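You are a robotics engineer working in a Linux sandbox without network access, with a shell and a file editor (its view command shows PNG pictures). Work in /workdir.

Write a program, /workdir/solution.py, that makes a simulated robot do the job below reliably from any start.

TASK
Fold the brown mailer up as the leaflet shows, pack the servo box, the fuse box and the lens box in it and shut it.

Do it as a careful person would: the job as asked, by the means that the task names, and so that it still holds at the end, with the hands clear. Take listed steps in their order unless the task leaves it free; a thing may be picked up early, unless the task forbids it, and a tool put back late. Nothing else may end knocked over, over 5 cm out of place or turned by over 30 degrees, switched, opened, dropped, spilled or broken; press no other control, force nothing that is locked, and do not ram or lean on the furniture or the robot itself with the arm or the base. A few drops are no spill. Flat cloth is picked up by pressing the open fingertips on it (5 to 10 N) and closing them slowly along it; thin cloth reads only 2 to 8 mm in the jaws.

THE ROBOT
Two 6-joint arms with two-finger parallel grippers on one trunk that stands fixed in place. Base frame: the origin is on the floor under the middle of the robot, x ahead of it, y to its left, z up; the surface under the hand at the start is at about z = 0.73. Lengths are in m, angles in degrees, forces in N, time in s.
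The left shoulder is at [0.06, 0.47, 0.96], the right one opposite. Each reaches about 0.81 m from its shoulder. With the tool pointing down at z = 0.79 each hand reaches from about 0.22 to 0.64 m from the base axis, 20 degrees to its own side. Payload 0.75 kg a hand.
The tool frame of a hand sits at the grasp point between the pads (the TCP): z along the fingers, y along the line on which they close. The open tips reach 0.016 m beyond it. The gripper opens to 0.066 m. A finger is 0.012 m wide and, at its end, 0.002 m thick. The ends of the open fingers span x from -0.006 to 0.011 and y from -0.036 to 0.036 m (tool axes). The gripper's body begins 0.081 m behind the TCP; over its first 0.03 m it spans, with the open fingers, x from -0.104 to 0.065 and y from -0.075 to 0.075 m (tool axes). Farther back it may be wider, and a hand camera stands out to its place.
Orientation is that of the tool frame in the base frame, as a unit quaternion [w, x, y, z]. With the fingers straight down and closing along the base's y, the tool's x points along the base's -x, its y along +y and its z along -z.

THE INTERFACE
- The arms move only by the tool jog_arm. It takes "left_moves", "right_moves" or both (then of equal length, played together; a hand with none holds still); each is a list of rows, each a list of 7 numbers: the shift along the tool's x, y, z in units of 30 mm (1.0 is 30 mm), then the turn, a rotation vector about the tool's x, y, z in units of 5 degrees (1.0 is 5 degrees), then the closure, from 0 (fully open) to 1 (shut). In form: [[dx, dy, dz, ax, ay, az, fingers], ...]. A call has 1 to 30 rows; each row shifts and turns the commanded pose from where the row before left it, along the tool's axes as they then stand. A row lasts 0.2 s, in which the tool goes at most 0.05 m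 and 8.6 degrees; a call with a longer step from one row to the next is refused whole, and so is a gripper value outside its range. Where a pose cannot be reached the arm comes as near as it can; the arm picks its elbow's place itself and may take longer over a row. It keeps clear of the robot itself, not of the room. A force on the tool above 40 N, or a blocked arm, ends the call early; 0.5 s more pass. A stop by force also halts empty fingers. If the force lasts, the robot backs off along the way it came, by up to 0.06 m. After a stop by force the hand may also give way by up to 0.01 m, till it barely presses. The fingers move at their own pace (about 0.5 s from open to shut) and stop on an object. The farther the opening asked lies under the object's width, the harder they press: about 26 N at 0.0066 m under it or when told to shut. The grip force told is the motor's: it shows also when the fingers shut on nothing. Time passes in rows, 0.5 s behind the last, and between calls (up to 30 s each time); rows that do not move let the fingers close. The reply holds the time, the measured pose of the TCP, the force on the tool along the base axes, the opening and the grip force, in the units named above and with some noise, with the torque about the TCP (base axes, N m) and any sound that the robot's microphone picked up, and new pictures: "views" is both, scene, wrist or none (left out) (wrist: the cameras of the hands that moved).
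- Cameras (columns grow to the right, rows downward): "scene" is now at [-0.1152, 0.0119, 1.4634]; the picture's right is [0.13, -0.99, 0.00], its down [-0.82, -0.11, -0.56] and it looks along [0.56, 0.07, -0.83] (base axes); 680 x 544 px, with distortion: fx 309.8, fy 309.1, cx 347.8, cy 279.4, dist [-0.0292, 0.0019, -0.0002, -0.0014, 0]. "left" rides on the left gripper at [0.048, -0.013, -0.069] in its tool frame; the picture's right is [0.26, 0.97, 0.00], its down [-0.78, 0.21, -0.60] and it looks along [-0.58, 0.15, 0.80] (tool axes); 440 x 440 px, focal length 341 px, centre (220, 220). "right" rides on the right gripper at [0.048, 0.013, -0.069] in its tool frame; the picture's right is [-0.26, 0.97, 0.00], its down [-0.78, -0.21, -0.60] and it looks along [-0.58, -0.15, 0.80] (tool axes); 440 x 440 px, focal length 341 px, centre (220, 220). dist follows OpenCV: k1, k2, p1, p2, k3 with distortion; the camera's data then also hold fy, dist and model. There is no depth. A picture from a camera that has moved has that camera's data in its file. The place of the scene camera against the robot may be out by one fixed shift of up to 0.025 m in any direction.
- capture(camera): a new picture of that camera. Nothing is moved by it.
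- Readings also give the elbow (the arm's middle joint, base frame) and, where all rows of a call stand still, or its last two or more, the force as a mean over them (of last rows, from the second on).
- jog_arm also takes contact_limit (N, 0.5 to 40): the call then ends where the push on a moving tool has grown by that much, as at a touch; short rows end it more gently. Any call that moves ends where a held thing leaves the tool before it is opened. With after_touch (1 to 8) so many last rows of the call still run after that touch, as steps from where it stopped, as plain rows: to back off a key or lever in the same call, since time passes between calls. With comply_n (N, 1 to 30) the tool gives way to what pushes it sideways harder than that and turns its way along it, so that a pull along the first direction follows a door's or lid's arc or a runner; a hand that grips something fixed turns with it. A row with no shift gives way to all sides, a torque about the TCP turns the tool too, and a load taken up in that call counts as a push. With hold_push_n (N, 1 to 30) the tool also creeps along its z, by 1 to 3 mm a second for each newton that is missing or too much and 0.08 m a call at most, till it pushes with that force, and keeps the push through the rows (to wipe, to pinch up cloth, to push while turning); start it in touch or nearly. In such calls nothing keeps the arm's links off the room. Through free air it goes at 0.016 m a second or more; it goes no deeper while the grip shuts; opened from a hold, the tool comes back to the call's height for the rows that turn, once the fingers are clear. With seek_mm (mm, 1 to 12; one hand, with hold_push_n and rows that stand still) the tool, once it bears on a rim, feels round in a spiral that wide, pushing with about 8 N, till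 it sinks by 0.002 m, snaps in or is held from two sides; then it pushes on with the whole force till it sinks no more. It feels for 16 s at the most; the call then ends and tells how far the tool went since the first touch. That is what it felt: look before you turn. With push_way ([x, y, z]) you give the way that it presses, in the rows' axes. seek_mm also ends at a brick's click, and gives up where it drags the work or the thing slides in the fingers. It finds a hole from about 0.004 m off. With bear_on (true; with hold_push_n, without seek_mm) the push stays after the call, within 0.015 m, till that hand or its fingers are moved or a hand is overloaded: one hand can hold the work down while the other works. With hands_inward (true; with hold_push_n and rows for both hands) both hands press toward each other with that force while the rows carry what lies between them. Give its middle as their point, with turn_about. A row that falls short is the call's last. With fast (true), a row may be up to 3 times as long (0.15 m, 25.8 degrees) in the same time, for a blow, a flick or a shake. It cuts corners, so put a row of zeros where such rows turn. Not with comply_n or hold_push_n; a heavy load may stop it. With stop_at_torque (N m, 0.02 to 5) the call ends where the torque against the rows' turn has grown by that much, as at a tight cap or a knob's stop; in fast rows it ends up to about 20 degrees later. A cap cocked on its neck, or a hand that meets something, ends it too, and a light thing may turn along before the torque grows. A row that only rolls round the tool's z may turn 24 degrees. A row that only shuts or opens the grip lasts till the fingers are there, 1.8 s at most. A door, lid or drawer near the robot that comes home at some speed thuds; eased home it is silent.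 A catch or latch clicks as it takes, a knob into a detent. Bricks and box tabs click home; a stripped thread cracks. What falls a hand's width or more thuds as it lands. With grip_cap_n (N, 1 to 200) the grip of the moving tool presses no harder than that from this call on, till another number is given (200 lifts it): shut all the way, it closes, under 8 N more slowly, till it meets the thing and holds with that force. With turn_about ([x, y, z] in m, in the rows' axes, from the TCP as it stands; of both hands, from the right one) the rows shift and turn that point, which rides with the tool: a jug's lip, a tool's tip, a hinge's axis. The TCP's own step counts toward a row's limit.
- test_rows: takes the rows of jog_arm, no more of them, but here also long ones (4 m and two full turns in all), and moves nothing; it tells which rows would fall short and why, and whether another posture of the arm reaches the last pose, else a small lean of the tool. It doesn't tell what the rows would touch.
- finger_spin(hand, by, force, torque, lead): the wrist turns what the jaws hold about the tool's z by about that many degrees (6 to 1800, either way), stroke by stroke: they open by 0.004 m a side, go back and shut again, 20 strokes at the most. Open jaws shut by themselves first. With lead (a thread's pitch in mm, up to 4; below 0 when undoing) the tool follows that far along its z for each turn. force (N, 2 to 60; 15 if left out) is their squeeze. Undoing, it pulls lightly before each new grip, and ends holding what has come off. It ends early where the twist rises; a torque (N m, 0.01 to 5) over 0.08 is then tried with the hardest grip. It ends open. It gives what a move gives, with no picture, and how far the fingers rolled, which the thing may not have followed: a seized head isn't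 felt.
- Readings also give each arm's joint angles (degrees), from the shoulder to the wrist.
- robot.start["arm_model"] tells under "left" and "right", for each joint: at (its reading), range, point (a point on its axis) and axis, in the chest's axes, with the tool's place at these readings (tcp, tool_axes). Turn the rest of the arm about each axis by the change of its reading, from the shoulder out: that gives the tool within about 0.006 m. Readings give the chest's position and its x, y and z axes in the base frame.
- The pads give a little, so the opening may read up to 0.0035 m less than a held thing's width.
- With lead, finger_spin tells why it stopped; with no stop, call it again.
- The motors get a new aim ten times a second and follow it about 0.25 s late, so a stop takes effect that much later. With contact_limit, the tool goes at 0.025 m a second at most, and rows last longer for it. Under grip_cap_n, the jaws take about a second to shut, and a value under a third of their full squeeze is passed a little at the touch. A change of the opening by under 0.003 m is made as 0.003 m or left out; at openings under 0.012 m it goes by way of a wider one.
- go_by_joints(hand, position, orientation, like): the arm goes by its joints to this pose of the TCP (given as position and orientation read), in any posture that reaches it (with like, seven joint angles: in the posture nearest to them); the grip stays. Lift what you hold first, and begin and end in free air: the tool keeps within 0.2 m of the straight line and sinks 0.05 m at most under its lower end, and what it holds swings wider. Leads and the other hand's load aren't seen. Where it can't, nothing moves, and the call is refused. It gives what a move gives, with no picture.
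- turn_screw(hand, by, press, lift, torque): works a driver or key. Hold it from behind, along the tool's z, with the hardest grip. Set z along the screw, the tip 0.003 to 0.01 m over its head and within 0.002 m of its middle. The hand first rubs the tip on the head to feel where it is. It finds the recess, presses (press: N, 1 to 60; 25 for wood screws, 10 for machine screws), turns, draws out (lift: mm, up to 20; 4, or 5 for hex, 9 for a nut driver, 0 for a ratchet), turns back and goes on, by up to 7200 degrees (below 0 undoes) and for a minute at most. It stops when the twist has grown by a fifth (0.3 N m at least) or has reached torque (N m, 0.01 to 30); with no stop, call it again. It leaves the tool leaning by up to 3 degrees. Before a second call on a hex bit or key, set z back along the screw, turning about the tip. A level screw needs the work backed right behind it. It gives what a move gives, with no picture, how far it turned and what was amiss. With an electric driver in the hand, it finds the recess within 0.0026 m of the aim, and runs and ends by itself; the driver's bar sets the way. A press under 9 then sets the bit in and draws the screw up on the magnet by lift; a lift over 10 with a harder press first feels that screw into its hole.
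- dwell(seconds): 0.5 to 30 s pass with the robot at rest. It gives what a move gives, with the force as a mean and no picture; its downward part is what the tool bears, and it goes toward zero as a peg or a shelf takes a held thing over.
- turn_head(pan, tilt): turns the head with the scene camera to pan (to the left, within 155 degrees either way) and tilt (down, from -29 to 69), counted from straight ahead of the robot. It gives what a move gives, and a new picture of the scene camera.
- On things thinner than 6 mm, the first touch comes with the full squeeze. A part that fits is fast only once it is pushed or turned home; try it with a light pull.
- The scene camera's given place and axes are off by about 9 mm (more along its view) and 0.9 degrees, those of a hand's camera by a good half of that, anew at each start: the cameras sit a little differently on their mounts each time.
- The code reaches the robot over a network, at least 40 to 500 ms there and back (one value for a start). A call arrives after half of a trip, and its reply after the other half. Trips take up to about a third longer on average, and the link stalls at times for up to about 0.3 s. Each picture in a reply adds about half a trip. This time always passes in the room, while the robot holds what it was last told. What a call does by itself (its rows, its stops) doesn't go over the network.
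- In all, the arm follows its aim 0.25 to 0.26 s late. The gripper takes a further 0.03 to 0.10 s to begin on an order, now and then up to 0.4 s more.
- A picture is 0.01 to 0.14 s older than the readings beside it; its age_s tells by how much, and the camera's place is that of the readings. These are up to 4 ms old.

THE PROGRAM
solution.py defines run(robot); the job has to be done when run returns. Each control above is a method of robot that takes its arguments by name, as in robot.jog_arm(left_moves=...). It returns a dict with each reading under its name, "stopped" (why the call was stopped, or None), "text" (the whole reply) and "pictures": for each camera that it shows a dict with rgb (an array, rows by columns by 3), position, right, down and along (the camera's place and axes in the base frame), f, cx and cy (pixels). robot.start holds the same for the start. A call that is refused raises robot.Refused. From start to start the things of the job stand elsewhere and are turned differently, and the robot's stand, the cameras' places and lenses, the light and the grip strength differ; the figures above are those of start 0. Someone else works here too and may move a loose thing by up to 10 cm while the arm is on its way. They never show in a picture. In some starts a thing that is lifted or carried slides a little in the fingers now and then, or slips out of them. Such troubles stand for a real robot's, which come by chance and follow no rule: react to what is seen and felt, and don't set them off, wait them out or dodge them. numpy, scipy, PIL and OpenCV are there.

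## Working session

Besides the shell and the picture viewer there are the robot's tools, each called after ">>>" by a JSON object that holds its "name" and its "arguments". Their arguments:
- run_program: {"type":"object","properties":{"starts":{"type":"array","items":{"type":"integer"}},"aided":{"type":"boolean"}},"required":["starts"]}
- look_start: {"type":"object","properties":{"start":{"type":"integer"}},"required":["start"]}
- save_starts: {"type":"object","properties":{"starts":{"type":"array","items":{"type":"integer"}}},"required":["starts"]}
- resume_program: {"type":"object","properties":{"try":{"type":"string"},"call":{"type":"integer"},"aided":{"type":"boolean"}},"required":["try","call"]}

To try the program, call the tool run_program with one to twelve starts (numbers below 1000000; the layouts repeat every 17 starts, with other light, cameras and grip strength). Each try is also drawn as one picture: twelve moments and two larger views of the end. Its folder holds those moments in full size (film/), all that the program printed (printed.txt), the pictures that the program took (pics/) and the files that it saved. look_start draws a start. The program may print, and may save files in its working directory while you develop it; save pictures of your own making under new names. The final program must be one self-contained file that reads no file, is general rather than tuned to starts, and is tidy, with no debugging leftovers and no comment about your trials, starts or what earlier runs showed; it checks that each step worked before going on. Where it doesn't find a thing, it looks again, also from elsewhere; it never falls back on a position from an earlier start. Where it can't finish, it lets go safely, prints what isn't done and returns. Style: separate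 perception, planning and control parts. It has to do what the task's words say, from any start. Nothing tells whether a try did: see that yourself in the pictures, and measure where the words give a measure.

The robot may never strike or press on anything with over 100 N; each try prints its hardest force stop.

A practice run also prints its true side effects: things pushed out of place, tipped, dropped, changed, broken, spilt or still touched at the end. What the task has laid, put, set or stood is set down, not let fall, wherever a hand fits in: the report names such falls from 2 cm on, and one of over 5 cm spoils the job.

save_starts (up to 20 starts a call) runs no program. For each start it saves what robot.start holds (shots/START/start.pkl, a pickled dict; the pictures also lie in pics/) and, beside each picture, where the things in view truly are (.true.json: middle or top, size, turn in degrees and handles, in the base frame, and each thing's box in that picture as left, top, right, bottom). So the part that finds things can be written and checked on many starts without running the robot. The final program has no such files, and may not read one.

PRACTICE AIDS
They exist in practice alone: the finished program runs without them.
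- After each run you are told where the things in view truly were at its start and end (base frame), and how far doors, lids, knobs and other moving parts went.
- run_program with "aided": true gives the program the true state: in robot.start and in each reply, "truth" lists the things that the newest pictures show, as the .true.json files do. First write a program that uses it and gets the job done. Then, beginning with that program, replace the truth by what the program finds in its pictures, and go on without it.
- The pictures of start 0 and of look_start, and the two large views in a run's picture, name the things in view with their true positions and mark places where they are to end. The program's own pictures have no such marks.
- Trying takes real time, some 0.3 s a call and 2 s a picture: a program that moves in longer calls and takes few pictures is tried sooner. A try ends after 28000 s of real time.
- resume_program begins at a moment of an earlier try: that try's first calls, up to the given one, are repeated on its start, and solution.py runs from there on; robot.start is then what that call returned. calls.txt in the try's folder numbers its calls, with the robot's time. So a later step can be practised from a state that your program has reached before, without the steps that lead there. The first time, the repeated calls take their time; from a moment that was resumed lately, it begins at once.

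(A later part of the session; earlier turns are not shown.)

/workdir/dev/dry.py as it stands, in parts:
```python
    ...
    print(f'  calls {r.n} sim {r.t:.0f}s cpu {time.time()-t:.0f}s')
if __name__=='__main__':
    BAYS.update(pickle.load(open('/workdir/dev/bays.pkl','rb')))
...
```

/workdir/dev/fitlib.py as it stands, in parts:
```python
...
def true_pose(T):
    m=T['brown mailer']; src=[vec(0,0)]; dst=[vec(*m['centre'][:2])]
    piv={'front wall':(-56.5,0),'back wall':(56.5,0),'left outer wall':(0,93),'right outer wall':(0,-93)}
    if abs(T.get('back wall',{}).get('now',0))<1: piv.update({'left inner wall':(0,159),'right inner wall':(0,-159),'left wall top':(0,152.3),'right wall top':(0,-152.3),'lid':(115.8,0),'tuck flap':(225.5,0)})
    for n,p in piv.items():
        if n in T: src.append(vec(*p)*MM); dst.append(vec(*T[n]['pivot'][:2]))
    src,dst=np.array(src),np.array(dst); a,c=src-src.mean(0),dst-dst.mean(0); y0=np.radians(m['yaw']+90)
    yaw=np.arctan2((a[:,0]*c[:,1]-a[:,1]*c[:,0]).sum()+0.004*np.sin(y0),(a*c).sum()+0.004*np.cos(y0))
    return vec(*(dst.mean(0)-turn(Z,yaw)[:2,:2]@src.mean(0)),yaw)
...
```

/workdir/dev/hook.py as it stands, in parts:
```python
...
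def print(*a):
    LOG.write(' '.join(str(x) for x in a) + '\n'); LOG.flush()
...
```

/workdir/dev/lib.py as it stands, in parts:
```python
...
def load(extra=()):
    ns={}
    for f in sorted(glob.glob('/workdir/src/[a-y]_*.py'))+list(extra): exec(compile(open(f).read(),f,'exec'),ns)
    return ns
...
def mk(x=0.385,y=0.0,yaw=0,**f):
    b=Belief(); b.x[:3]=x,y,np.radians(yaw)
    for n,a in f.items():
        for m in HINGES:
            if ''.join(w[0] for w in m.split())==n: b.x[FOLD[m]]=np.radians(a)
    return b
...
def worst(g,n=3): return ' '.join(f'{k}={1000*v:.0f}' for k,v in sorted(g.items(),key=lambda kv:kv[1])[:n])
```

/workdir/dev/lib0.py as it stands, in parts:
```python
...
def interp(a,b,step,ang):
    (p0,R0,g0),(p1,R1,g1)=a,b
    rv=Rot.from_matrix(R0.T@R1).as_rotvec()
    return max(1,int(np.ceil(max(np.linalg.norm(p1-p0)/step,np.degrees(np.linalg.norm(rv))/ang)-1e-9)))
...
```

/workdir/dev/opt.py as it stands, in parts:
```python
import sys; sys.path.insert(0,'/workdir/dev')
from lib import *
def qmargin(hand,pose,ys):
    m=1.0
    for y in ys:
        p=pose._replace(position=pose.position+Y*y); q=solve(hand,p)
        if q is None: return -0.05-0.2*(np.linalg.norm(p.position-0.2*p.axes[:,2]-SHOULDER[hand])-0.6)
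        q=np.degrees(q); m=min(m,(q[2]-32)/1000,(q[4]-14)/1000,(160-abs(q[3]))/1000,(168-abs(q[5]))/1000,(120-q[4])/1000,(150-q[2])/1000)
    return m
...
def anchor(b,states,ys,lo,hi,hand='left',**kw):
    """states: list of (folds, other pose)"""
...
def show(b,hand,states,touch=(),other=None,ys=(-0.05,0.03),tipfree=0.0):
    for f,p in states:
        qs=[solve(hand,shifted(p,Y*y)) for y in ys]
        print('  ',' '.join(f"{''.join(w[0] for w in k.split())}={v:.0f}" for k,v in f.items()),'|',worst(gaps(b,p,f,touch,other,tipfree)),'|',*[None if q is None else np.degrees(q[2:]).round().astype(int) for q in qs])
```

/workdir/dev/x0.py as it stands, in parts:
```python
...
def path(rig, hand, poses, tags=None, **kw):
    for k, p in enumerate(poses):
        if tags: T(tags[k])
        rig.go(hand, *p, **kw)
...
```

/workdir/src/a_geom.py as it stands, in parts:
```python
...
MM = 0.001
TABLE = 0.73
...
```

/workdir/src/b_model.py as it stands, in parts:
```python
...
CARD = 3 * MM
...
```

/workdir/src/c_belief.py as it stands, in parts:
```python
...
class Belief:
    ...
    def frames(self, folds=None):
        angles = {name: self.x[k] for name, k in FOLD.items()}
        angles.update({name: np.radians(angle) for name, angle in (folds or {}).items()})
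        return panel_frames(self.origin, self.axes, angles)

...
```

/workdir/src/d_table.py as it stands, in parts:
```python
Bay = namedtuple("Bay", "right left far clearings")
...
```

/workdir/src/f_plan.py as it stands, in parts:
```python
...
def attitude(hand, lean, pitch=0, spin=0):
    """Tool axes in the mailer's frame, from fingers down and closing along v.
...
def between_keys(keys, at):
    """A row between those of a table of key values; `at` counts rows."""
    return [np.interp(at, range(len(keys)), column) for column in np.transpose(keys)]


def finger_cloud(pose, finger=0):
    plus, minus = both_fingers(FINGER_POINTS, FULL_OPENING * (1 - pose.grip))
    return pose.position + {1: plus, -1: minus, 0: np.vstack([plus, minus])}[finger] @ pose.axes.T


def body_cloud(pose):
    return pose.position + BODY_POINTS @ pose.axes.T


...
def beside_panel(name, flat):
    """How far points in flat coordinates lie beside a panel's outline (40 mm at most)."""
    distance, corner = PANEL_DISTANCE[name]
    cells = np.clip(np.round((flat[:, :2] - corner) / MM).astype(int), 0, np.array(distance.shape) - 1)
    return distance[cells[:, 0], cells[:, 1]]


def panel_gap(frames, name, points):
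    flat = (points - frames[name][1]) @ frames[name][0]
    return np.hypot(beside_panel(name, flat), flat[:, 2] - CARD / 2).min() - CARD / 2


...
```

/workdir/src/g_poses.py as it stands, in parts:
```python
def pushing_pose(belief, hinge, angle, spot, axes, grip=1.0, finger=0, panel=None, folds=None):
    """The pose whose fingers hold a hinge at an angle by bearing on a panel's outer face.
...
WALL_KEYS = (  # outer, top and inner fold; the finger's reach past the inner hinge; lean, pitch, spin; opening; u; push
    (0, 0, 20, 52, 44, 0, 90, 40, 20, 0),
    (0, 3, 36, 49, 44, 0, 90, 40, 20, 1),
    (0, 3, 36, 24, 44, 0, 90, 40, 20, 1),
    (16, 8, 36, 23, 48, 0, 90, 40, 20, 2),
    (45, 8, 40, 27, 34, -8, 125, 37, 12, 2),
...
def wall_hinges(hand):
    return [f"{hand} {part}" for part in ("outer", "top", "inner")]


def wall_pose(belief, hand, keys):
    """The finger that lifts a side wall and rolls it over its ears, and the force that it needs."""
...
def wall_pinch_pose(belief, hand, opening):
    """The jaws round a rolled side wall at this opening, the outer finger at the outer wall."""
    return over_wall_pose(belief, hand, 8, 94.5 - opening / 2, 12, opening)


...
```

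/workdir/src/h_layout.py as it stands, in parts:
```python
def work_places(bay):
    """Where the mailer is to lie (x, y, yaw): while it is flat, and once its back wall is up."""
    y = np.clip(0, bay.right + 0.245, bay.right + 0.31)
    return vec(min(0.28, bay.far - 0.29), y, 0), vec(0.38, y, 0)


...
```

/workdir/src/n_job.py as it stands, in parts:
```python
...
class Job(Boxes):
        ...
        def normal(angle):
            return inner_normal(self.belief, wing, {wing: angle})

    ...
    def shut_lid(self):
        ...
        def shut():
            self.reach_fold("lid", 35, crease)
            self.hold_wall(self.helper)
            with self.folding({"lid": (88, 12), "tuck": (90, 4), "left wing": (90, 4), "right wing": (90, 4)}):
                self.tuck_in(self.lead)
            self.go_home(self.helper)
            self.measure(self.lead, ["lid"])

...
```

```bash
cd /workdir; cp -r src /tmp/src_079; cat > dev/o_ear.py <<'EOF'
import sys; sys.path.insert(0,'/workdir/dev')
from opt import *
wall=sys.argv[1]; spin0=float(sys.argv[2]); hand='left'; ear=f'left {wall} ear'; sg=-1 if wall=='front' else 1
b=mk(0.38,0,0,f=90,b=90,li=22,lw=15,lbe=88 if wall=='front' else 0)
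ES=(0,25,50,75,100,125,152)
def pose_at(p,e,folds={}):
    a=[np.interp(e,(0,75,150),p[k:9:3]) for k in range(3)]
    return pushing_pose(b,ear,e,(sg*(56.5+p[9]),89.7+40),attitude(hand,*a),folds=folds)
FR={(e,k):b.frames({ear:e,'front':f,'back':bk,'left wing':w}) for e in ES for k,(f,bk,w) in enumerate(((86,94,26),(94,86,3)))}
def ev(p,detail=False):
    g={}; zs=[]; rs=[]
    def put(k,v): g[k]=min(g.get(k,1),v)
    for e in ES:
        pose=pose_at(p,e); put('q',qmargin(hand,pose,(-0.05,0.05))+0.004)
        if g['q']<0 and not detail: return g['q']-0.05
        F=finger_cloud(pose); B=body_cloud(pose); A=np.vstack([B,F[::7]])
        put('table',B[:,2].min()-TABLE-0.003); put('plate',np.hypot(np.maximum(B[:,0]-0.18,0),np.maximum(B[:,2]-0.83,0)).min()-0.01)
        R,s=b.frames({ear:e})[ear]; flat=(F-s)@R; near=flat[(beside_panel(ear,flat)<2*MM)&(flat[:,2]>-2.0*MM)]
        if not len(near): return -1
        r=near[:,1].min()-0.0897; z=np.abs(near[:,0]).max()-0.0565; rs.append(r); zs.append(z); put('radius',r-0.015); put('height',(0.05-z)*0.6)
        for k in (0,1):
            fr=FR[e,k]
            for n in ('front','back','lid','left wing','left inner','left back ear' if wall=='front' else 'left front ear'): put(n,panel_gap(fr,n,A)+(0.006 if 'ear' in n or n==wall else 0))
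            put('ear',panel_gap(fr,ear,B))
    if detail: return worst(g,5),np.round(np.array(rs)*1000),np.round(np.array(zs)*1000)
    v=np.array(list(g.values())); return -np.log(np.exp(-np.minimum(v,0.05)/0.003).sum())*0.003-0.00002*np.abs(np.diff(p[:9].reshape(3,3),axis=0)).sum()
if __name__=='__main__':
    lo=[20,-30,spin0-45]*3+[9]; hi=[62,30,spin0+45]*3+[16]
    rng=np.random.default_rng(0); lo,hi=np.array(lo,float),np.array(hi,float)
    P=[]
    for _ in range(80):
        a=(lo+(hi-lo)*rng.random(10)); a[3:6]=a[6:9]=a[:3]; P.append((ev(a),tuple(a)))
    for s,p in sorted(P,reverse=True)[:1]:
        p=np.array(p)
        for k in range(500):
            c=np.clip(p+(hi-lo)*rng.normal(size=10)*0.1*0.996**k*(rng.random(10)<0.5),lo,hi); t=ev(c)
            if t>s: s,p=t,c
        print(wall,spin0,round(s*1000,1),np.round(p),*ev(p,True))
EOF
export OMP_NUM_THREADS=1 OPENBLAS_NUM_THREADS=1; time ( (for s in -90 0 90 170; do python3 dev/o_ear.py front $s; done) & (for s in -90 0 90 170; do python3 dev/o_ear.py back $s; done); wait )
```

```text
front -90.0 -4.0 [  28.   26. -127.   28.   26. -126.   29.   26. -126.   13.] left wing=-1 lid=-1 height=3 left back ear=5 back=9 [52. 47. 46. 43. 43. 39. 29.] [44. 45. 45. 44. 38. 25. 26.]
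back -90.0 -3.6 [ 43. -30. -79.  43. -28. -78.  46. -29. -78.  10.] left wing=-1 left inner=-1 left front ear=5 table=6 height=11 [52. 50. 43. 41. 43. 42. 31.] [32. 23. 27. 20. 17. 17. 15.]
front 0.0 -3.4 [45. 25. -8. 45. 25. -8. 47. 24. -9. 13.] left wing=-1 left inner=-0 lid=5 left back ear=6 height=8 [53. 50. 44. 35. 34. 35. 32.] [36. 28. 28. 19. 20. 20. 22.]
back 0.0 -2.0 [ 44. -19.   6.  40. -12.   7.  42. -13.  11.  12.] left wing=-1 height=6 left inner=7 lid=9 q=11 [52. 51. 44. 35. 35. 35. 30.] [39. 29. 28. 21. 20. 23. 28.]
front 90.0 -3.3 [ 51.  22. 105.  50.  21. 105.  48.  21. 109.  16.] left wing=-1 left inner=0 height=4 left back ear=5 table=8 [51. 51. 38. 38. 38. 39. 32.] [43. 36. 32. 24. 23. 22. 34.]
back 90.0 -3.7 [ 43. -28. 111.  42. -24. 109.  46. -24. 110.  10.] left wing=-1 left inner=-0 left front ear=5 lid=7 table=9 [53. 49. 39. 41. 43. 41. 27.] [31. 27. 25. 19. 16. 16. 15.]
front 170.0 -3.7 [ 50.  16. 182.  50.  17. 183.  50.  15. 193.  16.] left inner=-1 left wing=-1 height=6 table=8 left back ear=8 [51. 49. 44. 42. 34. 34. 29.] [40. 33. 24. 20. 21. 20. 32.]
back 170.0 -2.2 [ 41. -21. 195.  40. -19. 195.  44. -19. 193.  14.] left wing=-1 height=5 lid=7 left inner=7 q=8 [53. 50. 44. 35. 34. 35. 30.] [42. 38. 34. 28. 23. 23. 23.]
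real	0m35.366s
user	1m8.605s
sys	0m0.329s
```

```bash
cd /workdir; cat > dev/o_ear.py <<'EOF'
import sys; sys.path.insert(0,'/workdir/dev')
from opt import *
wall=sys.argv[1]; spin0=float(sys.argv[2]); BK=eval(sys.argv[3]); hand='left'; ear=f'left {wall} ear'; sg=-1 if wall=='front' else 1
b=mk(0.38,0,0,f=90,b=np.mean(BK),li=22,lw=15,lbe=88 if wall=='front' else 0)
ES=(0,25,50,75,100,125,150)
def pose_at(p,e,folds={}):
    a=[np.interp(e,(0,75,150),p[k:15:5]) for k in range(5)]
    return pushing_pose(b,ear,e,(sg*(56.5+a[3]),89.7+a[4]),attitude(hand,*a[:3]),folds=folds)
FR={(e,k):b.frames({ear:e,'front':f,'back':bk,'left wing':w}) for e in ES for k,(f,bk,w) in enumerate(((86,BK[1],26),(94,BK[0],3)))}
def pg(fr,n,A):
    flat=(A-fr[n][1])@fr[n][0]; s=beside_panel(n,flat); d=np.hypot(s,flat[:,2]-CARD/2)-CARD/2
    return d.min()-0.0004*np.sqrt((d<0.004).sum())
def ev(p,detail=False):
    g={}; zs=[]; rs=[]
    def put(k,v): g[k]=min(g.get(k,1),v)
    for e in ES:
        pose=pose_at(p,e); put('q',qmargin(hand,pose,(-0.05,0.05))+0.004)
        F=finger_cloud(pose); B=body_cloud(pose); A=np.vstack([B,F[::7]])
        put('table',B[:,2].min()-TABLE-0.003); put('plate',np.hypot(np.maximum(B[:,0]-0.18,0),np.maximum(B[:,2]-0.83,0)).min()-0.01)
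        R,s=b.frames({ear:e})[ear]; flat=(F-s)@R; near=flat[(beside_panel(ear,flat)<2*MM)&(flat[:,2]>-1.5*MM)]
        if not len(near): return -1
        r=near[:,1].min()-0.0897; z=np.abs(near[:,0]).max()-0.0565; rs.append(r); zs.append(z); put('radius',r-0.018); put(f'height{e}',(0.055-z)*0.5)
        for k in (0,1):
            fr=FR[e,k]
            for n in ('front','back','lid','left wing','left inner','left back ear' if wall=='front' else 'left front ear'): put(n,pg(fr,n,A)+(0.005 if 'ear' in n or n==wall else 0))
            put('ear',pg(fr,ear,B))
    if detail: return worst(g,5),np.round(np.array(rs)*1000),np.round(np.array(zs)*1000)
    v=np.array(list(g.values())); return -np.log(np.exp(-np.minimum(v,0.05)/0.003).sum())*0.003-0.00001*np.abs(np.diff(p.reshape(3,5),axis=0)).sum()
if __name__=='__main__':
    lo=[5,-50,spin0-45,11,30]*3; hi=[62,35,spin0+45,32,42]*3
    rng=np.random.default_rng(0); lo,hi=np.array(lo,float),np.array(hi,float)
    P=[]
    for _ in range(120):
        a=(lo+(hi-lo)*rng.random(15)); a[5:10]=(a[:5]+a[10:])/2; P.append((ev(a),tuple(a)))
    for s,p in sorted(P,reverse=True)[:1]:
        p=np.array(p)
        for k in range(1100):
            c=np.clip(p+(hi-lo)*rng.normal(size=15)*0.15*0.9983**k*(rng.random(15)<0.3),lo,hi); t=ev(c)
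            if t>s: s,p=t,c
        print(wall,spin0,BK,round(s*1000,1),np.round(p).astype(int).reshape(3,5).tolist(),*ev(p,True))
EOF
export OMP_NUM_THREADS=1 OPENBLAS_NUM_THREADS=1; time ( (for s in -90 0 90 170; do python3 dev/o_ear.py front $s 86,93;  python3 dev/o_ear.py front $s 76,81; done) & (for s in -90 0 45 90 135 170; do python3 dev/o_ear.py back $s 86,93; done); wait )
```

```text
front -90.0 (86, 93) -0.5 [[50, 11, -122, 18, 40], [45, -12, -114, 23, 39], [43, 19, -99, 25, 31]] left wing=4 radius=6 left inner=7 front=7 height150=8 [51. 47. 37. 37. 37. 34. 24.] [34. 35. 31. 30. 31. 34. 39.]
back -90.0 (86, 93) -4.0 [[46, -21, -83, 26, 37], [46, -29, -85, 26, 37], [41, -29, -89, 27, 33]] left wing=-2 left front ear=3 q=5 left inner=6 height0=6 [51. 51. 42. 37. 38. 37. 28.] [43. 43. 40. 32. 33. 34. 34.]
back 0.0 (86, 93) 0.3 [[51, -13, 25, 21, 40], [44, -15, 24, 22, 34], [53, -31, 9, 31, 33]] left front ear=4 left wing=6 left inner=8 radius=10 height150=10 [52. 52. 41. 29. 30. 29. 28.] [32. 29. 34. 29. 31. 34. 36.]
front -90.0 (76, 81) 3.1 [[47, -20, -67, 17, 42], [42, -14, -84, 11, 33], [41, 26, -107, 28, 34]] radius=9 left back ear=10 front=10 left wing=11 height150=12 [47. 41. 32. 29. 32. 35. 27.] [21. 21. 20. 18. 23. 32. 32.]
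back 45.0 (86, 93) -1.1 [[52, -13, 38, 23, 39], [44, -22, 49, 25, 40], [44, -34, 47, 26, 40]] left wing=2 q=4 height50=5 left front ear=8 height25=9 [53. 52. 37. 37. 37. 38. 39.] [33. 37. 44. 36. 32. 32. 33.]
front 0.0 (86, 93) 2.6 [[52, -3, -44, 19, 38], [40, -3, -15, 18, 34], [41, 17, -9, 11, 32]] left wing=7 radius=8 left back ear=10 front=11 left inner=11 [50. 45. 39. 28. 27. 27. 26.] [29. 30. 25. 24. 24. 22. 22.]
back 90.0 (86, 93) -2.2 [[55, 2, 113, 23, 42], [42, -14, 89, 21, 41], [50, -28, 52, 21, 36]] left wing=1 left front ear=6 height0=7 height25=8 q=9 [51. 49. 40. 40. 38. 37. 33.] [40. 38. 36. 28. 27. 27. 29.]
front 0.0 (76, 81) 4.9 [[49, 1, -37, 15, 41], [36, 1, -8, 15, 37], [44, 15, -14, 16, 39]] left back ear=11 front=11 height50=12 radius=13 left inner=14 [51. 50. 42. 37. 31. 33. 31.] [25. 28. 30. 23. 23. 24. 25.]
back 135.0 (86, 93) -0.3 [[53, -20, 180, 25, 40], [44, -20, 175, 28, 39], [44, -33, 144, 20, 38]] left wing=3 height0=6 left inner=7 height25=9 q=9 [51. 49. 43. 43. 32. 32. 32.] [42. 38. 37. 32. 30. 27. 24.]
front 90.0 (86, 93) -3.3 [[47, 15, 47, 21, 39], [45, 15, 45, 27, 35], [47, 35, 46, 29, 31]] left wing=-2 left inner=6 radius=6 left back ear=6 height25=8 [53. 48. 37. 38. 38. 25. 24.] [32. 39. 35. 32. 32. 31. 32.]
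back 170.0 (86, 93) -2.6 [[50, -29, 187, 24, 37], [43, -22, 182, 26, 35], [46, -22, 175, 18, 35]] left wing=-1 left inner=6 height0=7 height25=9 height50=10 [52. 53. 45. 40. 30. 29. 30.] [42. 38. 35. 30. 29. 26. 26.]
front 90.0 (76, 81) 3.9 [[45, 15, 62, 14, 42], [43, 8, 84, 19, 36], [48, 19, 91, 17, 34]] height50=10 front=10 left back ear=11 left wing=11 left inner=11 [53. 48. 36. 35. 35. 36. 32.] [29. 29. 35. 24. 25. 24. 28.]
front 170.0 (86, 93) 2.1 [[48, 9, 153, 15, 41], [43, -7, 165, 23, 38], [49, 8, 167, 21, 34]] radius=8 left inner=8 left wing=8 front=9 q=9 [53. 49. 44. 33. 31. 30. 26.] [29. 28. 30. 27. 27. 29. 32.]
front 170.0 (76, 81) 3.2 [[47, 5, 154, 11, 42], [43, -9, 169, 22, 35], [51, 13, 174, 26, 35]] left inner=9 height150=10 front=11 radius=11 left wing=11 [53. 49. 41. 29. 29. 30. 29.] [26. 28. 28. 26. 28. 30. 34.]
real	2m31.778s
user	4m23.812s
sys	0m0.655s
```

```bash
cd /workdir; cat > /tmp/w1.py <<'EOF'
import sys; sys.path.insert(0,'/workdir/dev')
from opt import *
b=mk(0.38,0,0,f=88,b=89,li=22,lw=26,lbe=88,lfe=88,rbe=88,rfe=88,ri=22)
st=[]
for at in np.arange(0,12.1,0.5):
    k=between_keys(WALL_KEYS,at); st.append((dict(zip(wall_hinges('left'),k[:3])),wall_pose(b,'left',k)[0]))
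st+=[({'left outer':90,'left top':92,'left inner':75},wall_pinch_pose(b,'left',o)) for o in (28,9.4)]
show(b,'left',st,touch=wall_hinges('left'))
EOF
python3 /tmp/w1.py; dev/L 079_start0 150 240 150 | grep -v near | grep -E 'nip|swing|LOOK' | cut -c1-150 | tail -22
```

```text
   lo=0 lt=0 li=20 | table=24 lid=39 floor=39 | [118 -87  39 142] [124 -81  43 149]
   lo=0 lt=2 li=28 | table=31 left inner=39 lid=39 | [118 -86  39 140] [124 -80  43 147]
   lo=0 lt=3 li=36 | left inner=39 lid=39 left wing=40 | [117 -85  38 137] [124 -79  43 145]
   lo=0 lt=3 li=36 | table=27 left inner=39 lid=39 | [116 -87  38 139] [123 -82  42 147]
   lo=0 lt=3 li=36 | table=24 left inner=39 lid=39 | [116 -88  37 139] [123 -83  42 147]
   lo=8 lt=6 li=36 | table=33 left inner=39 left top=39 | [115 -89  39 139] [123 -83  44 147]
   lo=16 lt=8 li=36 | left inner=39 left top=39 lid=39 | [115 -89  40 138] [123 -84  45 145]
   lo=30 lt=8 li=38 | left top=39 left inner=39 lid=39 | [115 -79  31 144] [124 -79  36 154]
   lo=45 lt=8 li=40 | left wing=28 left top=39 lid=39 | [113 -60  24 140] [124 -68  27 157]
   lo=68 lt=8 li=41 | left wing=8 left top=39 left outer=40 | [106 -17  21 119] [119 -35  18 144]
   lo=90 lt=8 li=42 | left wing=21 tuck=25 lid=30 | [ 95  17  29 108] [111  16  21 115]
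   lo=79 lt=5 li=36 | left wing=27 left back ear=33 left front ear=36 | [102  17  24 110] [117  12  16 121]
   lo=68 lt=2 li=30 | left wing=23 left inner=30 left back ear=33 | [107  17  18 112] [122   7  10 129]
   lo=79 lt=4 li=32 | left wing=23 left back ear=26 left front ear=29 | [104  22  22 108] [119  20  14 116]
   lo=90 lt=6 li=34 | left wing=22 left back ear=23 left front ear=26 | [ 99  25  26 106] [116  28  18 109]
   lo=90 lt=23 li=37 | left wing=20 left back ear=23 left front ear=25 | [ 96  26  31 105] [113  30  22 106]
   lo=91 lt=40 li=40 | left wing=18 left back ear=22 left front ear=24 | [ 92  27  36 104] [110  31  27 104]
   lo=91 lt=54 li=40 | left wing=17 left back ear=20 left front ear=23 | [ 90  28  40 103] [108  32  30 102]
   lo=91 lt=68 li=40 | left wing=15 left back ear=19 left front ear=21 | [ 87  28  44 102] [106  33  34 101]
   lo=91 lt=78 li=41 | left wing=13 left back ear=18 left front ear=20 | [ 85  28  46 102] [104  33  36 100]
   lo=91 lt=88 li=42 | left wing=12 left back ear=16 left front ear=18 | [ 83  29  48 101] [103  33  38  99]
   lo=90 lt=91 li=45 | left wing=9 left back ear=15 left front ear=16 | [ 82  29  48 101] [102  34  37  99]
   lo=90 lt=94 li=48 | left wing=10 left back ear=13 left front ear=14 | [ 82  29  47 100] [102  35  36  97]
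   lo=90 lt=95 li=54 | left back ear=9 left front ear=10 left wing=12 | [81 30 46 99] [101  36  35  96]
   lo=90 lt=96 li=60 | floor=8 left back ear=8 left front ear=9 | [80 30 45 98] [101  37  34  94]
   lo=90 lt=92 li=75 | left back ear=2 left front ear=3 floor=7 | [80 30 45 98] [100  37  34  94]
   lo=90 lt=92 li=75 | left back ear=2 left front ear=3 floor=7 | [83 31 44 98] [102  38  33  93]
#215 lift_edge/nip l:-5,189,11 e-4,9,-3 F-6,12,20 w51.7/4 | M287,22,0 li=26
#216 lift_edge/nip l:-3,180,20 e-3,6,-3 F-7,14,24 w51.7/4 | M289,19,0 li=44
#217 lift_edge/nip l:-1,182,10 e-1,2,-3 F3,-4,2 w51.9/4 | M291,15,0 li=22
#218 lift_edge/nip l:-2,188,12 e-2,2,-3 F3,-6,-4 w65.9/0 | M290,15,0 li=19
#222 LOOK lift_edge/measure left 2.8s dP-5.6,0.3,-0.0 
#223 nip/approach/travel l:153,110,84 e-2,-0,-1 F-4,5,2 w65.9/0 | M290,15,0 li=19
#225 LOOK lift_edge/nip/approach left 0.8s dP-7.0,0.4,0.1 
#226 lift_edge/nip/approach l:182,109,11 e-2,2,-2 F-5,5,3 w65.9/0 | M290,15,0 li=19
#227 lift_edge/nip/land l:184,108,4 e-2,2,0 F-4,5,4 w65.9/0 | M290,15,0 li=19
#228 lift_edge/nip/press l:182,110,2 e-3,4,-3 F2,-3,4 w65.7/0 | M290,16,0 li=19
#229 lift_edge/nip/press l:182,110,1 e-4,4,-3 F2,-4,12 w66.0/0 | M290,16,0 li=19
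#230 by_the_wing/lift_edge/nip l:180,109,2 e-3,7,-3 F-3,4,16 w55.6/2 | M289,18,1 li=19
#231 lift_edge/nip/grip l:180,109,2 e-3,7,-3 F-3,3,15 w55.4/8 | M289,18,1 li=19
#232 by_the_wing/lift_edge/nip l:180,108,5 e-4,6,-3 F-4,6,15 w55.3/6 | M289,18,1 lw=7 li=19
#233 by_the_wing/lift_edge/nip l:180,107,10 e-4,6,-4 F-3,5,15 w54.5/5 | M289,18,1 lw=21 li=19
#234 by_the_wing/lift_edge/nip l:179,102,17 e-4,5,-5 F-8,10,18 w52.9/5 | M289,18,1 lw=40 li=19
#235 by_the_wing/lift_edge/nip l:178,103,6 e-6,3,-5 F6,-8,2 w29.9/0 | M289,19,1 lw=12 li=19
#236 by_the_wing/lift_edge/nip l:182,112,2 e-2,4,-2 F4,-6,-4 w65.8/0 | M290,13,0 lw=12 li=19
#237 lift_edge/nip/press l:181,113,1 e-3,5,-3 F1,-3,10 w65.9/0 | M290,14,0 lw=12 li=19
#238 lift_edge/nip/press l:181,113,1 e-3,5,-3 F1,-1,14 w65.7/0 | M290,14,0 lw=12 li=19
#239 lift_edge/nip/grip l:179,110,1 e-5,2,-3 F3,-4,15 w50.4/5 | M288,18,0 lw=12 li=19
#240 by_the_wing/lift_edge/nip l:179,108,4 e-5,8,-3 F-8,11,21 w49.8/4 | M288,17,0 lw=20 li=19
```

```bash
cd /workdir; cat > /tmp/w2.py <<'EOF'
import sys; sys.path.insert(0,'/workdir/dev')
from opt import *
B=pickle.load(open('dev/bays.pkl','rb'))
if sys.argv[1]=='0': print({k:round(work_places(Bay(*v,[]))[1][1],3) for k,v in B.items()})
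b=mk(0.38,0,0,f=88,b=89,li=22,lw=26,lbe=88,lfe=88,rbe=88,rfe=88,ri=22)
st=[]
for at in (0,4,4.5,5,6,8,9,10,11,12):
    k=between_keys(WALL_KEYS,at); st.append((dict(zip(wall_hinges('left'),k[:3])),wall_pose(b,'left',k)[0]))
st+=[({'left outer':90,'left top':92,'left inner':75},wall_pinch_pose(b,'left',o)) for o in (28,9.4)]
s0=float(sys.argv[1])
anchor(b,st,(-0.03,0.06),[-25,-50,10,-40,s0-45],[25,10,55,20,s0+45],hand='right',n=120,top=2)
EOF
export OMP_NUM_THREADS=1 OPENBLAS_NUM_THREADS=1; time ( (python3 /tmp/w2.py 0; python3 /tmp/w2.py 90) > /tmp/a & (python3 /tmp/w2.py 170; python3 /tmp/w2.py -90)>/tmp/b ; wait; cat /tmp/a /tmp/b)
```

```text
{0: np.float64(0.017), 1: np.float64(-0.018), 2: np.float64(-0.018), 3: np.float64(0.0), 4: np.float64(0.0), 5: np.float64(0.0), 6: np.float64(0.0), 7: np.float64(-0.068), 8: np.float64(0.017), 9: np.float64(0.0), 10: np.float64(-0.018), 11: np.float64(0.067), 12: np.float64(-0.018), 13: np.float64(-0.018), 14: np.float64(0.017), 15: np.float64(0.017), 16: np.float64(-0.018)}
   [  2. -16.  20.   1. -17.] lid=-1 right wing=1 hand=2 tuck=9
   [  3. -35.  10. -36.  25.] front=-0 hand=4 right front ear=5 q=13
   [  7. -34.  12. -39. 113.] front=-1 right front ear=4 hand=8 q=13
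   [ 21. -39.  13. -32. 125.] right front ear=-0 front=1 q=6 hand=7
   [ -4. -31.  14.  -8. 140.] front=6 hand=7 lid=8 right front ear=10
   [-25. -50.  42.  -2. 173.] right front ear=-1 front=5 right back ear=6 q=8
   [ 11. -39.  17.  -6. -71.] lid=-0 hand=3 right front ear=5 right wing=10
   [ -5. -21.  26.   4. -78.] lid=-0 hand=3 right wing=7 right front ear=10
real	0m14.862s
user	0m27.963s
sys	0m0.214s
```

```bash
cd /workdir; python3 - <<'EOF'
import pickle
L=pickle.load(open('runs/079_start0/log.pkl','rb'))
T=L[300]['truth']; print(T['left lid wing']); print(T['back wall'])
EOF
for r in 079_start0 079_start4 079_start7; do dev/L $r 200 330 | grep -E 'swing_back|bend|by_the_wing/lift_edge/nip' | sed -E 's/^(#[0-9]+) ([^ ]+) .* w([0-9.]+\/[0-9]+) \|/\1 \2 \3/' | cut -c1-110 | tail -15; done
```

```text
{'name': 'brown mailer left lid wing', 'centre': [0.359, 0.121, 0.843], 'handles': [[0.359, 0.142, 0.855]], 'moves': 'turns', 'axis': [0.23, 0.01, 0.97], 'pivot': [0.362, 0.1, 0.84], 'now': 6.1, 'shut_open': [90.0, 0.0]}
{'name': 'brown mailer back wall', 'centre': [0.345, 0.017, 0.76], 'moves': 'turns', 'axis': [0.03, -1.0, 0.0], 'pivot': [0.337, 0.017, 0.731], 'now': 75.0, 'shut_open': [90.0, 0.0]}
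#263 by_the_wing/swing_back_up 65.7/0 M288,14,-1,t2 lw=27 ri=26
#264 by_the_wing/swing_back_up 6.9/0 M289,14,-1,t3 lw=26 ri=26
#265 by_the_wing/swing_back_up 2.3/13 M287,14,0,t1 lw=35 ri=26
#266 by_the_wing/swing_back_up 2.3/14 M281,15,2 l=8 lw=-10 ro=-6 rt=6 ri=26
#267 by_the_wing/swing_back_up 2.3/14 M281,15,2,t2 b=54 l=4 lw=16 rt=3 ri=26
#268 by_the_wing/swing_back_up/grip 26.3/0 M281,15,2,t1 b=53 lw=10 ri=26
#269 by_the_wing/swing_back_up/back_out 26.3/0 M281,15,2 b=41 lw=6 ri=26
#273 bend/approach/travel 0.0/20 M281,15,2 b=41 lw=6 ri=26
#275 LOOK by_the_tuck/bend/approach left 1.3s dP-3.7,-2.8,-0.0 ri=26~4 unseen {'left'} 
#276 by_the_tuck/bend/approach 0.0/20 M281,15,2 b=41 lw=6 ri=26
#277 by_the_tuck/bend 0.0/20 M281,15,2,t3 b=84 l=5 lw=6 rfe=2 ro=2 ri=26
#278 by_the_tuck/bend 0.0/20 M281,15,2 b=132 l=7 lw=6 ri=26
#279 by_the_tuck/bend/wait | M281,15,2 b=132 l=7 lw=6 ri=26
#280 by_the_tuck/bend 0.0/20 M281,15,2 b=76 lw=6 ri=26
#281 by_the_tuck/bend/retire 0.0/21 M281,15,2 b=76 lw=6 ri=26
#210 LOOK by_the_tuck/bend/approach left 1.3s dP4.1,-0.5,-0.4 l=-2~1(0)! 
#211 by_the_tuck/bend/approach 0.0/25 M267,7,4 b=35 lw=6 ri=18
#212 by_the_tuck/bend 0.0/26 M267,6,4,t4 b=75 l=5 lw=6 ro=2 ri=18
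#213 by_the_tuck/bend 0.0/26 M267,7,4 b=131 l=7 lw=6 ri=18
#214 by_the_tuck/bend/wait | M267,7,4 b=131 l=7 lw=6 ri=18
#215 by_the_tuck/bend 0.0/25 M267,7,4 b=75 lw=6 ri=18
#216 by_the_tuck/bend/retire 0.0/26 M267,7,4 b=75 lw=6 ri=18
#320 bend/approach/travel 0.0/26 M388,-4,-2 f=77 b=69 lw=6 li=20 ri=18
#322 LOOK turn_ear/bend/approach left 1.6s dP5.5,-1.9,0.1 unseen {'left'} 
#323 turn_ear/bend/approach 0.0/26 M388,-4,-2 f=77 b=69 lw=6 li=20 ri=18
#324 turn_ear/bend 0.0/25 M387,-4,-2,t3 f=77 b=90 lbe=67 lw=6 li=20 ro=2 ri=18
#325 turn_ear/bend 0.0/26 M387,-4,-2 f=77 b=61 lbe=145 lw=6 ri=18
#326 turn_ear/bend/wait | M387,-4,-2 f=77 b=61 lbe=147 lw=6 ri=18
#327 turn_ear/bend 0.0/26 M387,-4,-2 f=77 b=61 lbe=87 lw=6 li=20 ri=18
#328 turn_ear/bend/retire 0.0/26 M387,-4,-2 f=77 b=61 lbe=87 lw=6 li=20 ri=18
#243 by_the_wing/swing_back_up 66.1/0 M287,-67,4,t2 li=22 rw=28
#244 by_the_wing/swing_back_up 6.7/0 M287,-67,4,t3 li=22 rw=27
#245 by_the_wing/swing_back_up 2.3/14 M286,-67,4,t2 li=22 rw=34
#246 by_the_wing/swing_back_up 2.6/14 M275,-71,-1,t1 l=13 li=21 rw=-12
#247 by_the_wing/swing_back_up 2.6/14 M275,-70,0,t4 b=49 l=8 lfe=2 lo=3 li=21 rw=14
#248 by_the_wing/swing_back_up/grip 26.7/0 M276,-70,0,t4 b=49 lfe=2 lo=2 li=21 rw=10
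#249 by_the_wing/swing_back_up/back_out 26.4/0 M276,-71,0 b=35 li=21 rw=5
#253 bend/approach/travel 0.0/24 M276,-71,0 b=35 li=21 rw=5
#255 LOOK by_the_tuck/bend/approach right 1.2s dP5.6,0.1,0.2 rw=8~1(5)! unseen {'right'} 
#256 by_the_tuck/bend/approach 0.0/24 M276,-71,0 b=35 li=21 rw=5
#257 by_the_tuck/bend 0.0/24 M276,-70,0,t3 b=75 l=5 lfe=2 lo=2 li=21 rw=5
#258 by_the_tuck/bend 0.0/24 M276,-71,0 b=130 l=7 li=21 rw=5
#259 by_the_tuck/bend/wait | M276,-71,0 b=131 l=7 li=21 rw=5
#260 by_the_tuck/bend 0.0/25 M276,-71,0 b=75 li=21 rw=5
#261 by_the_tuck/bend/retire 0.0/24 M276,-71,0 b=75 li=21 rw=5
```

```bash
cd /workdir; cat > dev/o_ear.py <<'EOF'
import sys; sys.path.insert(0,'/workdir/dev')
from opt import *
wall=sys.argv[1]; spin0=float(sys.argv[2]); hand='left'; ear=f'left {wall} ear'; sg=-1 if wall=='front' else 1
b=mk(0.38,0,0,f=88,b=77,li=22,lw=3,lbe=88 if wall=='front' else 0)
ES=(0,25,50,75,100,125,150)
def W(e,first=90): return np.interp(e,(0,40,90,150),(first,90,90,77))
def pose_at(p,e,first=90):
    a=p[:5]+(p[5:]-p[:5])*e/150
    return pushing_pose(b,ear,e,(sg*(56.5+a[3]),89.7+a[4]),attitude(hand,*a[:3]),folds={wall:W(e,first)})
CASES=[(0,76)]+[(e,90) for e in ES]
FR={(e,f,k):b.frames({'back':bk,ear:e,wall:min(94,W(e,f)+d),'left wing':w}) for e,f in CASES for k,(d,bk,w) in enumerate(((4,82,10),(-4,75,-6)))}
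def pg(fr,n,A):
    flat=(A-fr[n][1])@fr[n][0]; s=beside_panel(n,flat); d=np.hypot(s,flat[:,2]-CARD/2)-CARD/2
    return d.min()-0.0004*np.sqrt((d<0.004).sum())
def ev(p,detail=False):
    g={}; zs=[]; rs=[]
    def put(k,v): g[k]=min(g.get(k,1),v)
    for e,f in CASES:
        pose=pose_at(p,e,f); put('q',qmargin(hand,pose,(-0.02,0.06))+0.006)
        F=finger_cloud(pose); B=body_cloud(pose); A=np.vstack([B,F[::7]])
        put('table',B[:,2].min()-TABLE-0.003); put('tip',F[:,2].min()-TABLE+0.002); put('plate',np.hypot(np.maximum(B[:,0]-0.18,0),np.maximum(B[:,2]-0.83,0)).min()-0.01)
        R,s=b.frames({ear:e,wall:W(e,f)})[ear]; flat=(F-s)@R; near=flat[(beside_panel(ear,flat)<2*MM)&(flat[:,2]>-1.5*MM)]
        if not len(near): return -1
        r=near[:,1].min()-0.0897; z=np.abs(near[:,0]).max()-0.0565; rs.append(r); zs.append(z); put('radius',r-0.018); put(f'height{e}',(0.055-z)*0.6)
        for k in (0,1):
            fr=FR[e,f,k]
            for n in ('front','back','lid','left wing','left inner','left back ear' if wall=='front' else 'left front ear'): put(n,pg(fr,n,A)+(0.005 if 'ear' in n or n==wall else 0))
            put('ear',pg(fr,ear,B))
    if detail: return worst(g,5),np.round(np.array(rs)*1000),np.round(np.array(zs)*1000)
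    v=np.array(list(g.values())); return -np.log(np.exp(-np.minimum(v,0.05)/0.003).sum())*0.003-0.00002*np.abs(np.diff(p.reshape(2,5),axis=0)).sum()
if __name__=='__main__':
    if len(sys.argv)>3:
        for t in sys.argv[3:]: p=np.array(eval(t),float); print(t,round(1000*ev(p),1),*ev(p,True))
        sys.exit()
    lo=[5,-50,spin0-45,11,30]*2; hi=[62,35,spin0+45,32,40]*2
    rng=np.random.default_rng(0); lo,hi=np.array(lo,float),np.array(hi,float)
    P=[]
    for _ in range(100):
        a=(lo+(hi-lo)*rng.random(10)); P.append((ev(a),tuple(a)))
    for s,p in sorted(P,reverse=True)[:1]:
        p=np.array(p)
        for k in range(900):
            c=np.clip(p+(hi-lo)*rng.normal(size=10)*0.15*0.998**k*(rng.random(10)<0.35),lo,hi); t=ev(c)
            if t>s: s,p=t,c
        print(wall,spin0,round(s*1000,1),np.round(p).astype(int).reshape(2,5).tolist(),*ev(p,True))
EOF
export OMP_NUM_THREADS=1 OPENBLAS_NUM_THREADS=1; time ( (for s in -70 0 70 160; do python3 dev/o_ear.py front $s; done) >/tmp/a & (for s in -70 0 70 160; do python3 dev/o_ear.py back $s; done) >/tmp/b; wait; cat /tmp/a /tmp/b ); python3 dev/o_ear.py back 0 43,-10,75,25,35,52,-14,62,25,35;  python3 dev/o_ear.py front 0 35,5,70,33,35,35,5,70,33,35
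```

```text
front -70.0 5.2 [[48, -10, -44, 20, 38], [40, 9, -42, 20, 37]] left wing=11 height0=12 front=12 left back ear=14 radius=14 [53. 53. 46. 33. 33. 33. 33. 32.] [32. 36. 32. 25. 26. 27. 27. 31.]
front 0.0 4.9 [[46, 5, -23, 18, 40], [39, 14, -23, 23, 40]] height0=9 left inner=11 height50=12 tip=12 left wing=13 [52. 51. 51. 44. 34. 35. 36. 36.] [39. 37. 30. 35. 27. 28. 29. 29.]
front 70.0 4.4 [[41, 8, 58, 17, 39], [41, 8, 80, 17, 39]] height0=10 left wing=10 tip=11 front=11 left inner=12 [52. 53. 51. 37. 39. 40. 41. 31.] [37. 38. 33. 32. 24. 23. 23. 26.]
front 160.0 -0.7 [[17, -3, 151, 18, 39], [53, -3, 185, 22, 40]] q=4 height0=5 height25=7 height50=9 plate=10 [43. 42. 48. 48. 34. 34. 34. 31.] [47. 47. 43. 40. 31. 25. 28. 35.]
back -70.0 1.6 [[44, -22, -25, 28, 40], [44, -22, -25, 28, 38]] height0=7 height25=7 height50=7 left inner=7 left wing=8 [52. 50. 46. 41. 43. 41. 33. 33.] [44. 44. 44. 44. 36. 31. 33. 33.]
back 0.0 2.7 [[53, -1, 40, 27, 38], [43, -33, 42, 30, 39]] left inner=9 left wing=10 height0=10 height150=11 height25=11 [52. 53. 47. 35. 35. 35. 38. 38.] [35. 38. 37. 36. 35. 36. 35. 37.]
back 70.0 -2.7 [[39, 0, 100, 25, 32], [60, -9, 93, 23, 33]] left wing=1 height0=4 left inner=4 height25=5 radius=5 [41. 42. 42. 31. 31. 32. 34. 23.] [48. 47. 47. 40. 30. 31. 31. 28.]
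back 160.0 1.1 [[47, -23, 189, 22, 40], [43, -36, 196, 28, 37]] left wing=5 q=8 height0=9 left inner=9 left front ear=10 [52. 52. 52. 45. 34. 34. 34. 34.] [40. 40. 37. 33. 32. 33. 32. 35.]
43,-10,75,25,35,52,-14,62,25,35 -3.6 left wing=-2 height25=4 height50=5 height0=6 left inner=8 [50. 49. 43. 32. 32. 33. 33. 33.] [45. 45. 49. 46. 32. 32. 32. 34.]
35,5,70,33,35,35,5,70,33,35 -1.9 height0=2 height25=3 radius=4 height50=5 height150=6 [40. 38. 41. 33. 34. 35. 36. 22.] [50. 52. 49. 47. 42. 44. 45. 46.]
real	1m14.586s
user	2m26.985s
sys	0m0.431s
```

```bash
cd /workdir; dev/S 079_start4 | cut -c1-120 | sed -n 14,24p; dev/L 079_start0 346 385 150 | grep -v near | cut -c1-140 | sed -E 's/(li|ri|lw)=[0-9]+ ?//g'; dev/L 079_start7 332 366 150 | grep -E 'nip|curl' | sed -E 's/(li|ri|rw)=[0-9]+ ?//g' | cut -c1-120
```

```text
== 235 t=487 move the boxes out of the way M266,5,4 b=74 lw=6 li=20 ri=18
== 248 t=513 fold the front part M266,5,4 b=74 ri=18
== 248 t=513 tow the mailer M266,5,4 b=74 ri=18
== 319 t=638 STEP turn the ears in M388,-4,-2 f=77 b=69 ri=18
== 319 t=638 fold the left back ear part M388,-4,-2 f=77 b=69 ri=18
== 331 t=679 fold the left front ear part M387,-4,-2 f=77 b=61 lbe=87 lw=6 li=20 ri=18
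== 343 t=722 fold the right back ear part M387,-4,-2 f=64 b=61 lfe=88 lbe=87 lw=6 ri=18
== 345 t=734 tow the mailer M386,-4,-2 f=64 b=61 lfe=88 lbe=87 lw=6 li=20
== 392 t=826 fold the right front ear part M374,2,0 f=64 b=60 lfe=88 lbe=87 lw=6 li=20 rbe=88
== 405 t=872 STEP fold and lock the side walls M374,3,0 f=62 b=60 lfe=88 lbe=87 lw=6 li=20 rfe=92 rbe=88
== 405 t=872 lock the left wall M374,3,0 f=62 b=60 lfe=88 lbe=87 lw=6 li=20 rfe=92 rbe=88
#346 LOOK   1.0s dP-5.6,0.1,-0.2 t=-2~4 lbe=3~4 ~4 rbe=-1~4 rw=-1~4 
== 346 t=808 fold the front part M385,15,0 
#347 bear_on/approach/travel r:-1,-183,84 e-0,-1,-0 F-4,-4,2 w66.0/0 | M385,15,0 b=62 
#349 LOOK anchor/bear_on/approach right 1.3s dP-5.7,0.8,0.0 l=3~2(0)! t=-4~4(1)! lbe=4~3 
#350 anchor/bear_on/approach r:-1,-151,13 e-1,-1,-0 F-3,-4,3 w66.0/0 | M385,15,0 b=62 
#351 anchor/bear_on/land r:0,-150,4 e-1,-1,-1 F-4,-3,4 w66.0/0 | M385,15,0 b=62 
#352 anchor/bear_on/press r:-0,-149,3 e-1,-0,-2 F2,2,8 w66.0/0 | M385,15,0 b=62 
#353 anchor/bear_on/press r:-2,-150,3 e-3,-0,-2 F-2,-0,21 w66.0/0 | M384,15,0 b=62 
#354 keep_in_place/anchor r:-0,-149,3 e-1,-0,-2 F-4,-1,20 w66.0/0 | M384,15,0 b=62 
#355 nip/approach/travel l:-91,-10,86 e-2,-0,0 F-4,6,2 w65.9/0 | M384,15,0 b=62 
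#357 LOOK nip/approach left 1.3s dP-5.5,1.5,0.1 l=4~2(0)! t=-5~4 lbe=5~3 
#358 nip/approach l:-87,-35,12 e-1,0,0 F-4,6,3 w65.9/0 | M384,15,0 b=62 
#359 nip/land l:-86,-35,4 e-1,-0,-0 F-4,7,4 w65.9/0 | M384,15,0 b=62 
#360 nip/press l:-88,-33,1 e-2,2,-3 F2,-5,7 w66.0/0 | M384,15,0 b=62 
#361 nip/press l:-88,-33,0 e-3,2,-3 F5,-8,15 w66.0/1 | M384,15,0 b=62 
#362 nip l:-86,-31,1 e-3,3,-3 F-1,0,18 w60.6/2 | M384,15,0 b=62 
#363 nip/grip l:-86,-31,1 e-3,3,-3 F-1,-2,18 w59.7/6 | M384,15,0 b=62 
#364 nip l:-86,-31,4 e-3,3,-4 F-2,3,18 w59.2/9 | M384,15,0 f=6 b=62 
#365 nip l:-76,-30,8 e5,5,-8 F4,-4,12 w36.7/0 | M384,15,0 b=62 
#366 nip l:-65,-25,3 e2,9,-16 F-5,7,17 w0.0/0 | M383,15,1 b=62 
#367 nip l:-63,-29,2 e-9,5,-4 F1,-2,10 w0.0/0 | M383,15,1 b=62 
#368 nip l:-86,-31,1 e0,4,-3 F6,-7,-4 w65.9/0 | M384,15,0 b=62 
#369 nip/press l:-87,-31,1 e-0,4,-3 F3,0,10 w66.0/0 | M384,15,0 b=62 
#370 nip/press l:-87,-31,1 e-1,4,-3 F3,-3,16 w66.0/0 | M384,15,0 b=62 
#371 nip/grip l:-86,-30,1 e1,5,-3 F5,-5,17 w61.6/5 | M384,15,0 b=62 
#372 nip l:-86,-30,5 e-1,5,-3 F-4,4,19 w60.1/10 | M384,15,0 f=7 b=62 
#373 nip l:-74,-27,8 e8,8,-9 F4,-4,11 w29.6/0 | M384,15,1 b=62 
#374 nip l:-65,-24,2 e-1,10,-14 F-8,12,21 w0.0/15 | M383,15,1 b=62 
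#375 nip l:-63,-29,2 e-9,5,-4 F1,-1,11 w0.0/16 | M383,15,1 b=62 
#376 nip l:-86,-31,1 e1,4,-3 F4,-5,-3 w66.0/0 | M384,15,0 b=62 
#378 LOOK  left 2.0s dP-5.3,1.9,0.1 l=5~2(0)! t=-5~3 lbe=5~3(0)! 
#379 retire l:-89,-8,78 e-0,1,-1 F4,-7,-4 w66.0/0 | M384,15,0 b=62 
#380 measure/travel l:-96,148,72 e-0,2,-0 F5,-4,-4 w66.0/0 | M384,15,0 b=62 
#382 LOOK measure left 1.4s dP-3.9,0.8,0.2 t=-6~3 lbe=6~3(0)! 
== 382 t=886 fold the front part M384,15,0 b=62 
RESULT STOPPED in raise the front wall: fold the front part t=886 cpu=86 M384,15,0 b=62 
#333 nip/approach/travel r:-89,9,86 e-0,-0,-1 F-4,-6,2 w65.8/0 | M373,-71,-1 f=6 b=70 
#335 LOOK nip/approach right 1.5s dP4.4,2.8,0.1 
#336 nip/approach r:-88,33,13 e-2,-2,1 F-4,-6,3 w65.8/0 | M373,-71,-1 f=6 b=70 
#337 nip/land r:-85,37,6 e-1,0,2 F-3,-4,3 w65.8/0 | M373,-71,-1 f=6 b=70 
#338 nip/press r:-86,35,4 e-2,-2,-0 F1,2,6 w66.1/0 | M373,-71,-1 f=6 b=70 
#339 nip/press r:-86,34,4 e-2,-3,-0 F2,5,15 w66.1/1 | M373,-71,-1 f=6 b=70 
#340 nip r:-85,33,4 e-2,-1,0 F6,9,11 w61.5/4 | M373,-71,-1 f=6 b=70 
#341 nip/grip r:-87,31,4 e-4,-3,0 F4,7,10 w57.1/6 | M373,-71,-1 f=7 b=70 
#342 nip r:-87,32,7 e-5,-3,-1 F-3,-6,21 w56.5/12 | M373,-71,-1 f=13 b=70 
#343 nip r:-84,31,14 e-4,-3,-2 F-6,-7,24 w56.0/9 | M373,-71,-1 f=28 b=70 
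#344 nip r:-78,31,22 e-4,-3,-3 F-9,-11,25 w56.5/11 | M373,-71,-1 f=47 b=70 
#345 nip r:-85,32,14 e-5,-3,-1 F4,2,8 w56.0/4 | M373,-71,-1 f=27 b=70 
#346 nip r:-90,34,4 e-4,-1,-0 F4,5,-2 w66.1/0 | M373,-71,-1 f=20 b=70 
#347 nip/press r:-91,34,4 e-4,-1,-0 F0,1,13 w66.1/0 | M373,-71,-1 f=20 b=70 
#348 nip/press r:-91,34,4 e-4,-1,-0 F4,4,17 w66.1/0 | M373,-71,-1 f=20 b=70 
#349 nip/grip r:-85,30,4 e1,-5,0 F3,0,19 w53.9/4 | M373,-71,-1 f=19 b=70 
#350 nip r:-84,30,7 e-3,-5,-0 F-6,-7,22 w52.2/9 | M373,-71,-1 f=28 b=70 
#351 nip r:-82,30,14 e-4,-5,-2 F-7,-10,24 w51.6/9 | M373,-71,-1 f=43 b=70 
#352 nip r:-76,30,21 e-3,-5,-3 F-11,-14,27 w50.8/9 | M373,-71,-1 f=63 b=70 
#353 nip r:-82,31,13 e-5,-4,-1 F2,3,10 w50.8/6 | M373,-71,-1 f=42 b=70 
#354 nip r:-89,33,4 e-3,-2,-0 F3,4,-2 w65.5/0 | M373,-71,-1 f=30 b=70 
#357 curl_front r:-78,34,7 e-1,-1,0 F-4,-4,3 w65.8/0 | M373,-71,-1 f=30 b=70 
#358 curl_front r:-72,35,8 e1,-0,2 F-10,-6,4 w66.1/0 | M374,-71,-1 f=31 b=70 
#359 curl_front r:-61,33,19 e9,-2,1 F-4,-0,-7 w54.8/1 | M375,-71,-1 f=53 b=70 
#360 curl_front r:-57,32,32 e6,-3,-0 F-6,0,-7 w36.2/2 | M375,-71,-1,t1 f=68 b=70 lt=3 
#361 curl_front r:-46,34,42 e0,-1,-0 F-10,-7,2 w22.6/2 | M375,-70,-1,t4 f=88 b=70 lt=5 
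#362 curl_front r:-34,33,37 e-1,-2,-3 F-12,-6,2 w22.9/3 | M378,-70,0,t2 f=105 b=70 lt=3 
#363 curl_front r:-22,32,25 e-4,-3,-5 F-12,-8,5 w22.6/2 | M378,-70,0 f=132 b=70 
#364 curl_front/wait | M379,-70,1 f=135 b=70 
#365 curl_front r:-65,36,42 e-0,1,2 F5,5,-4 w21.7/0 | M379,-70,1 f=80 b=70 
```

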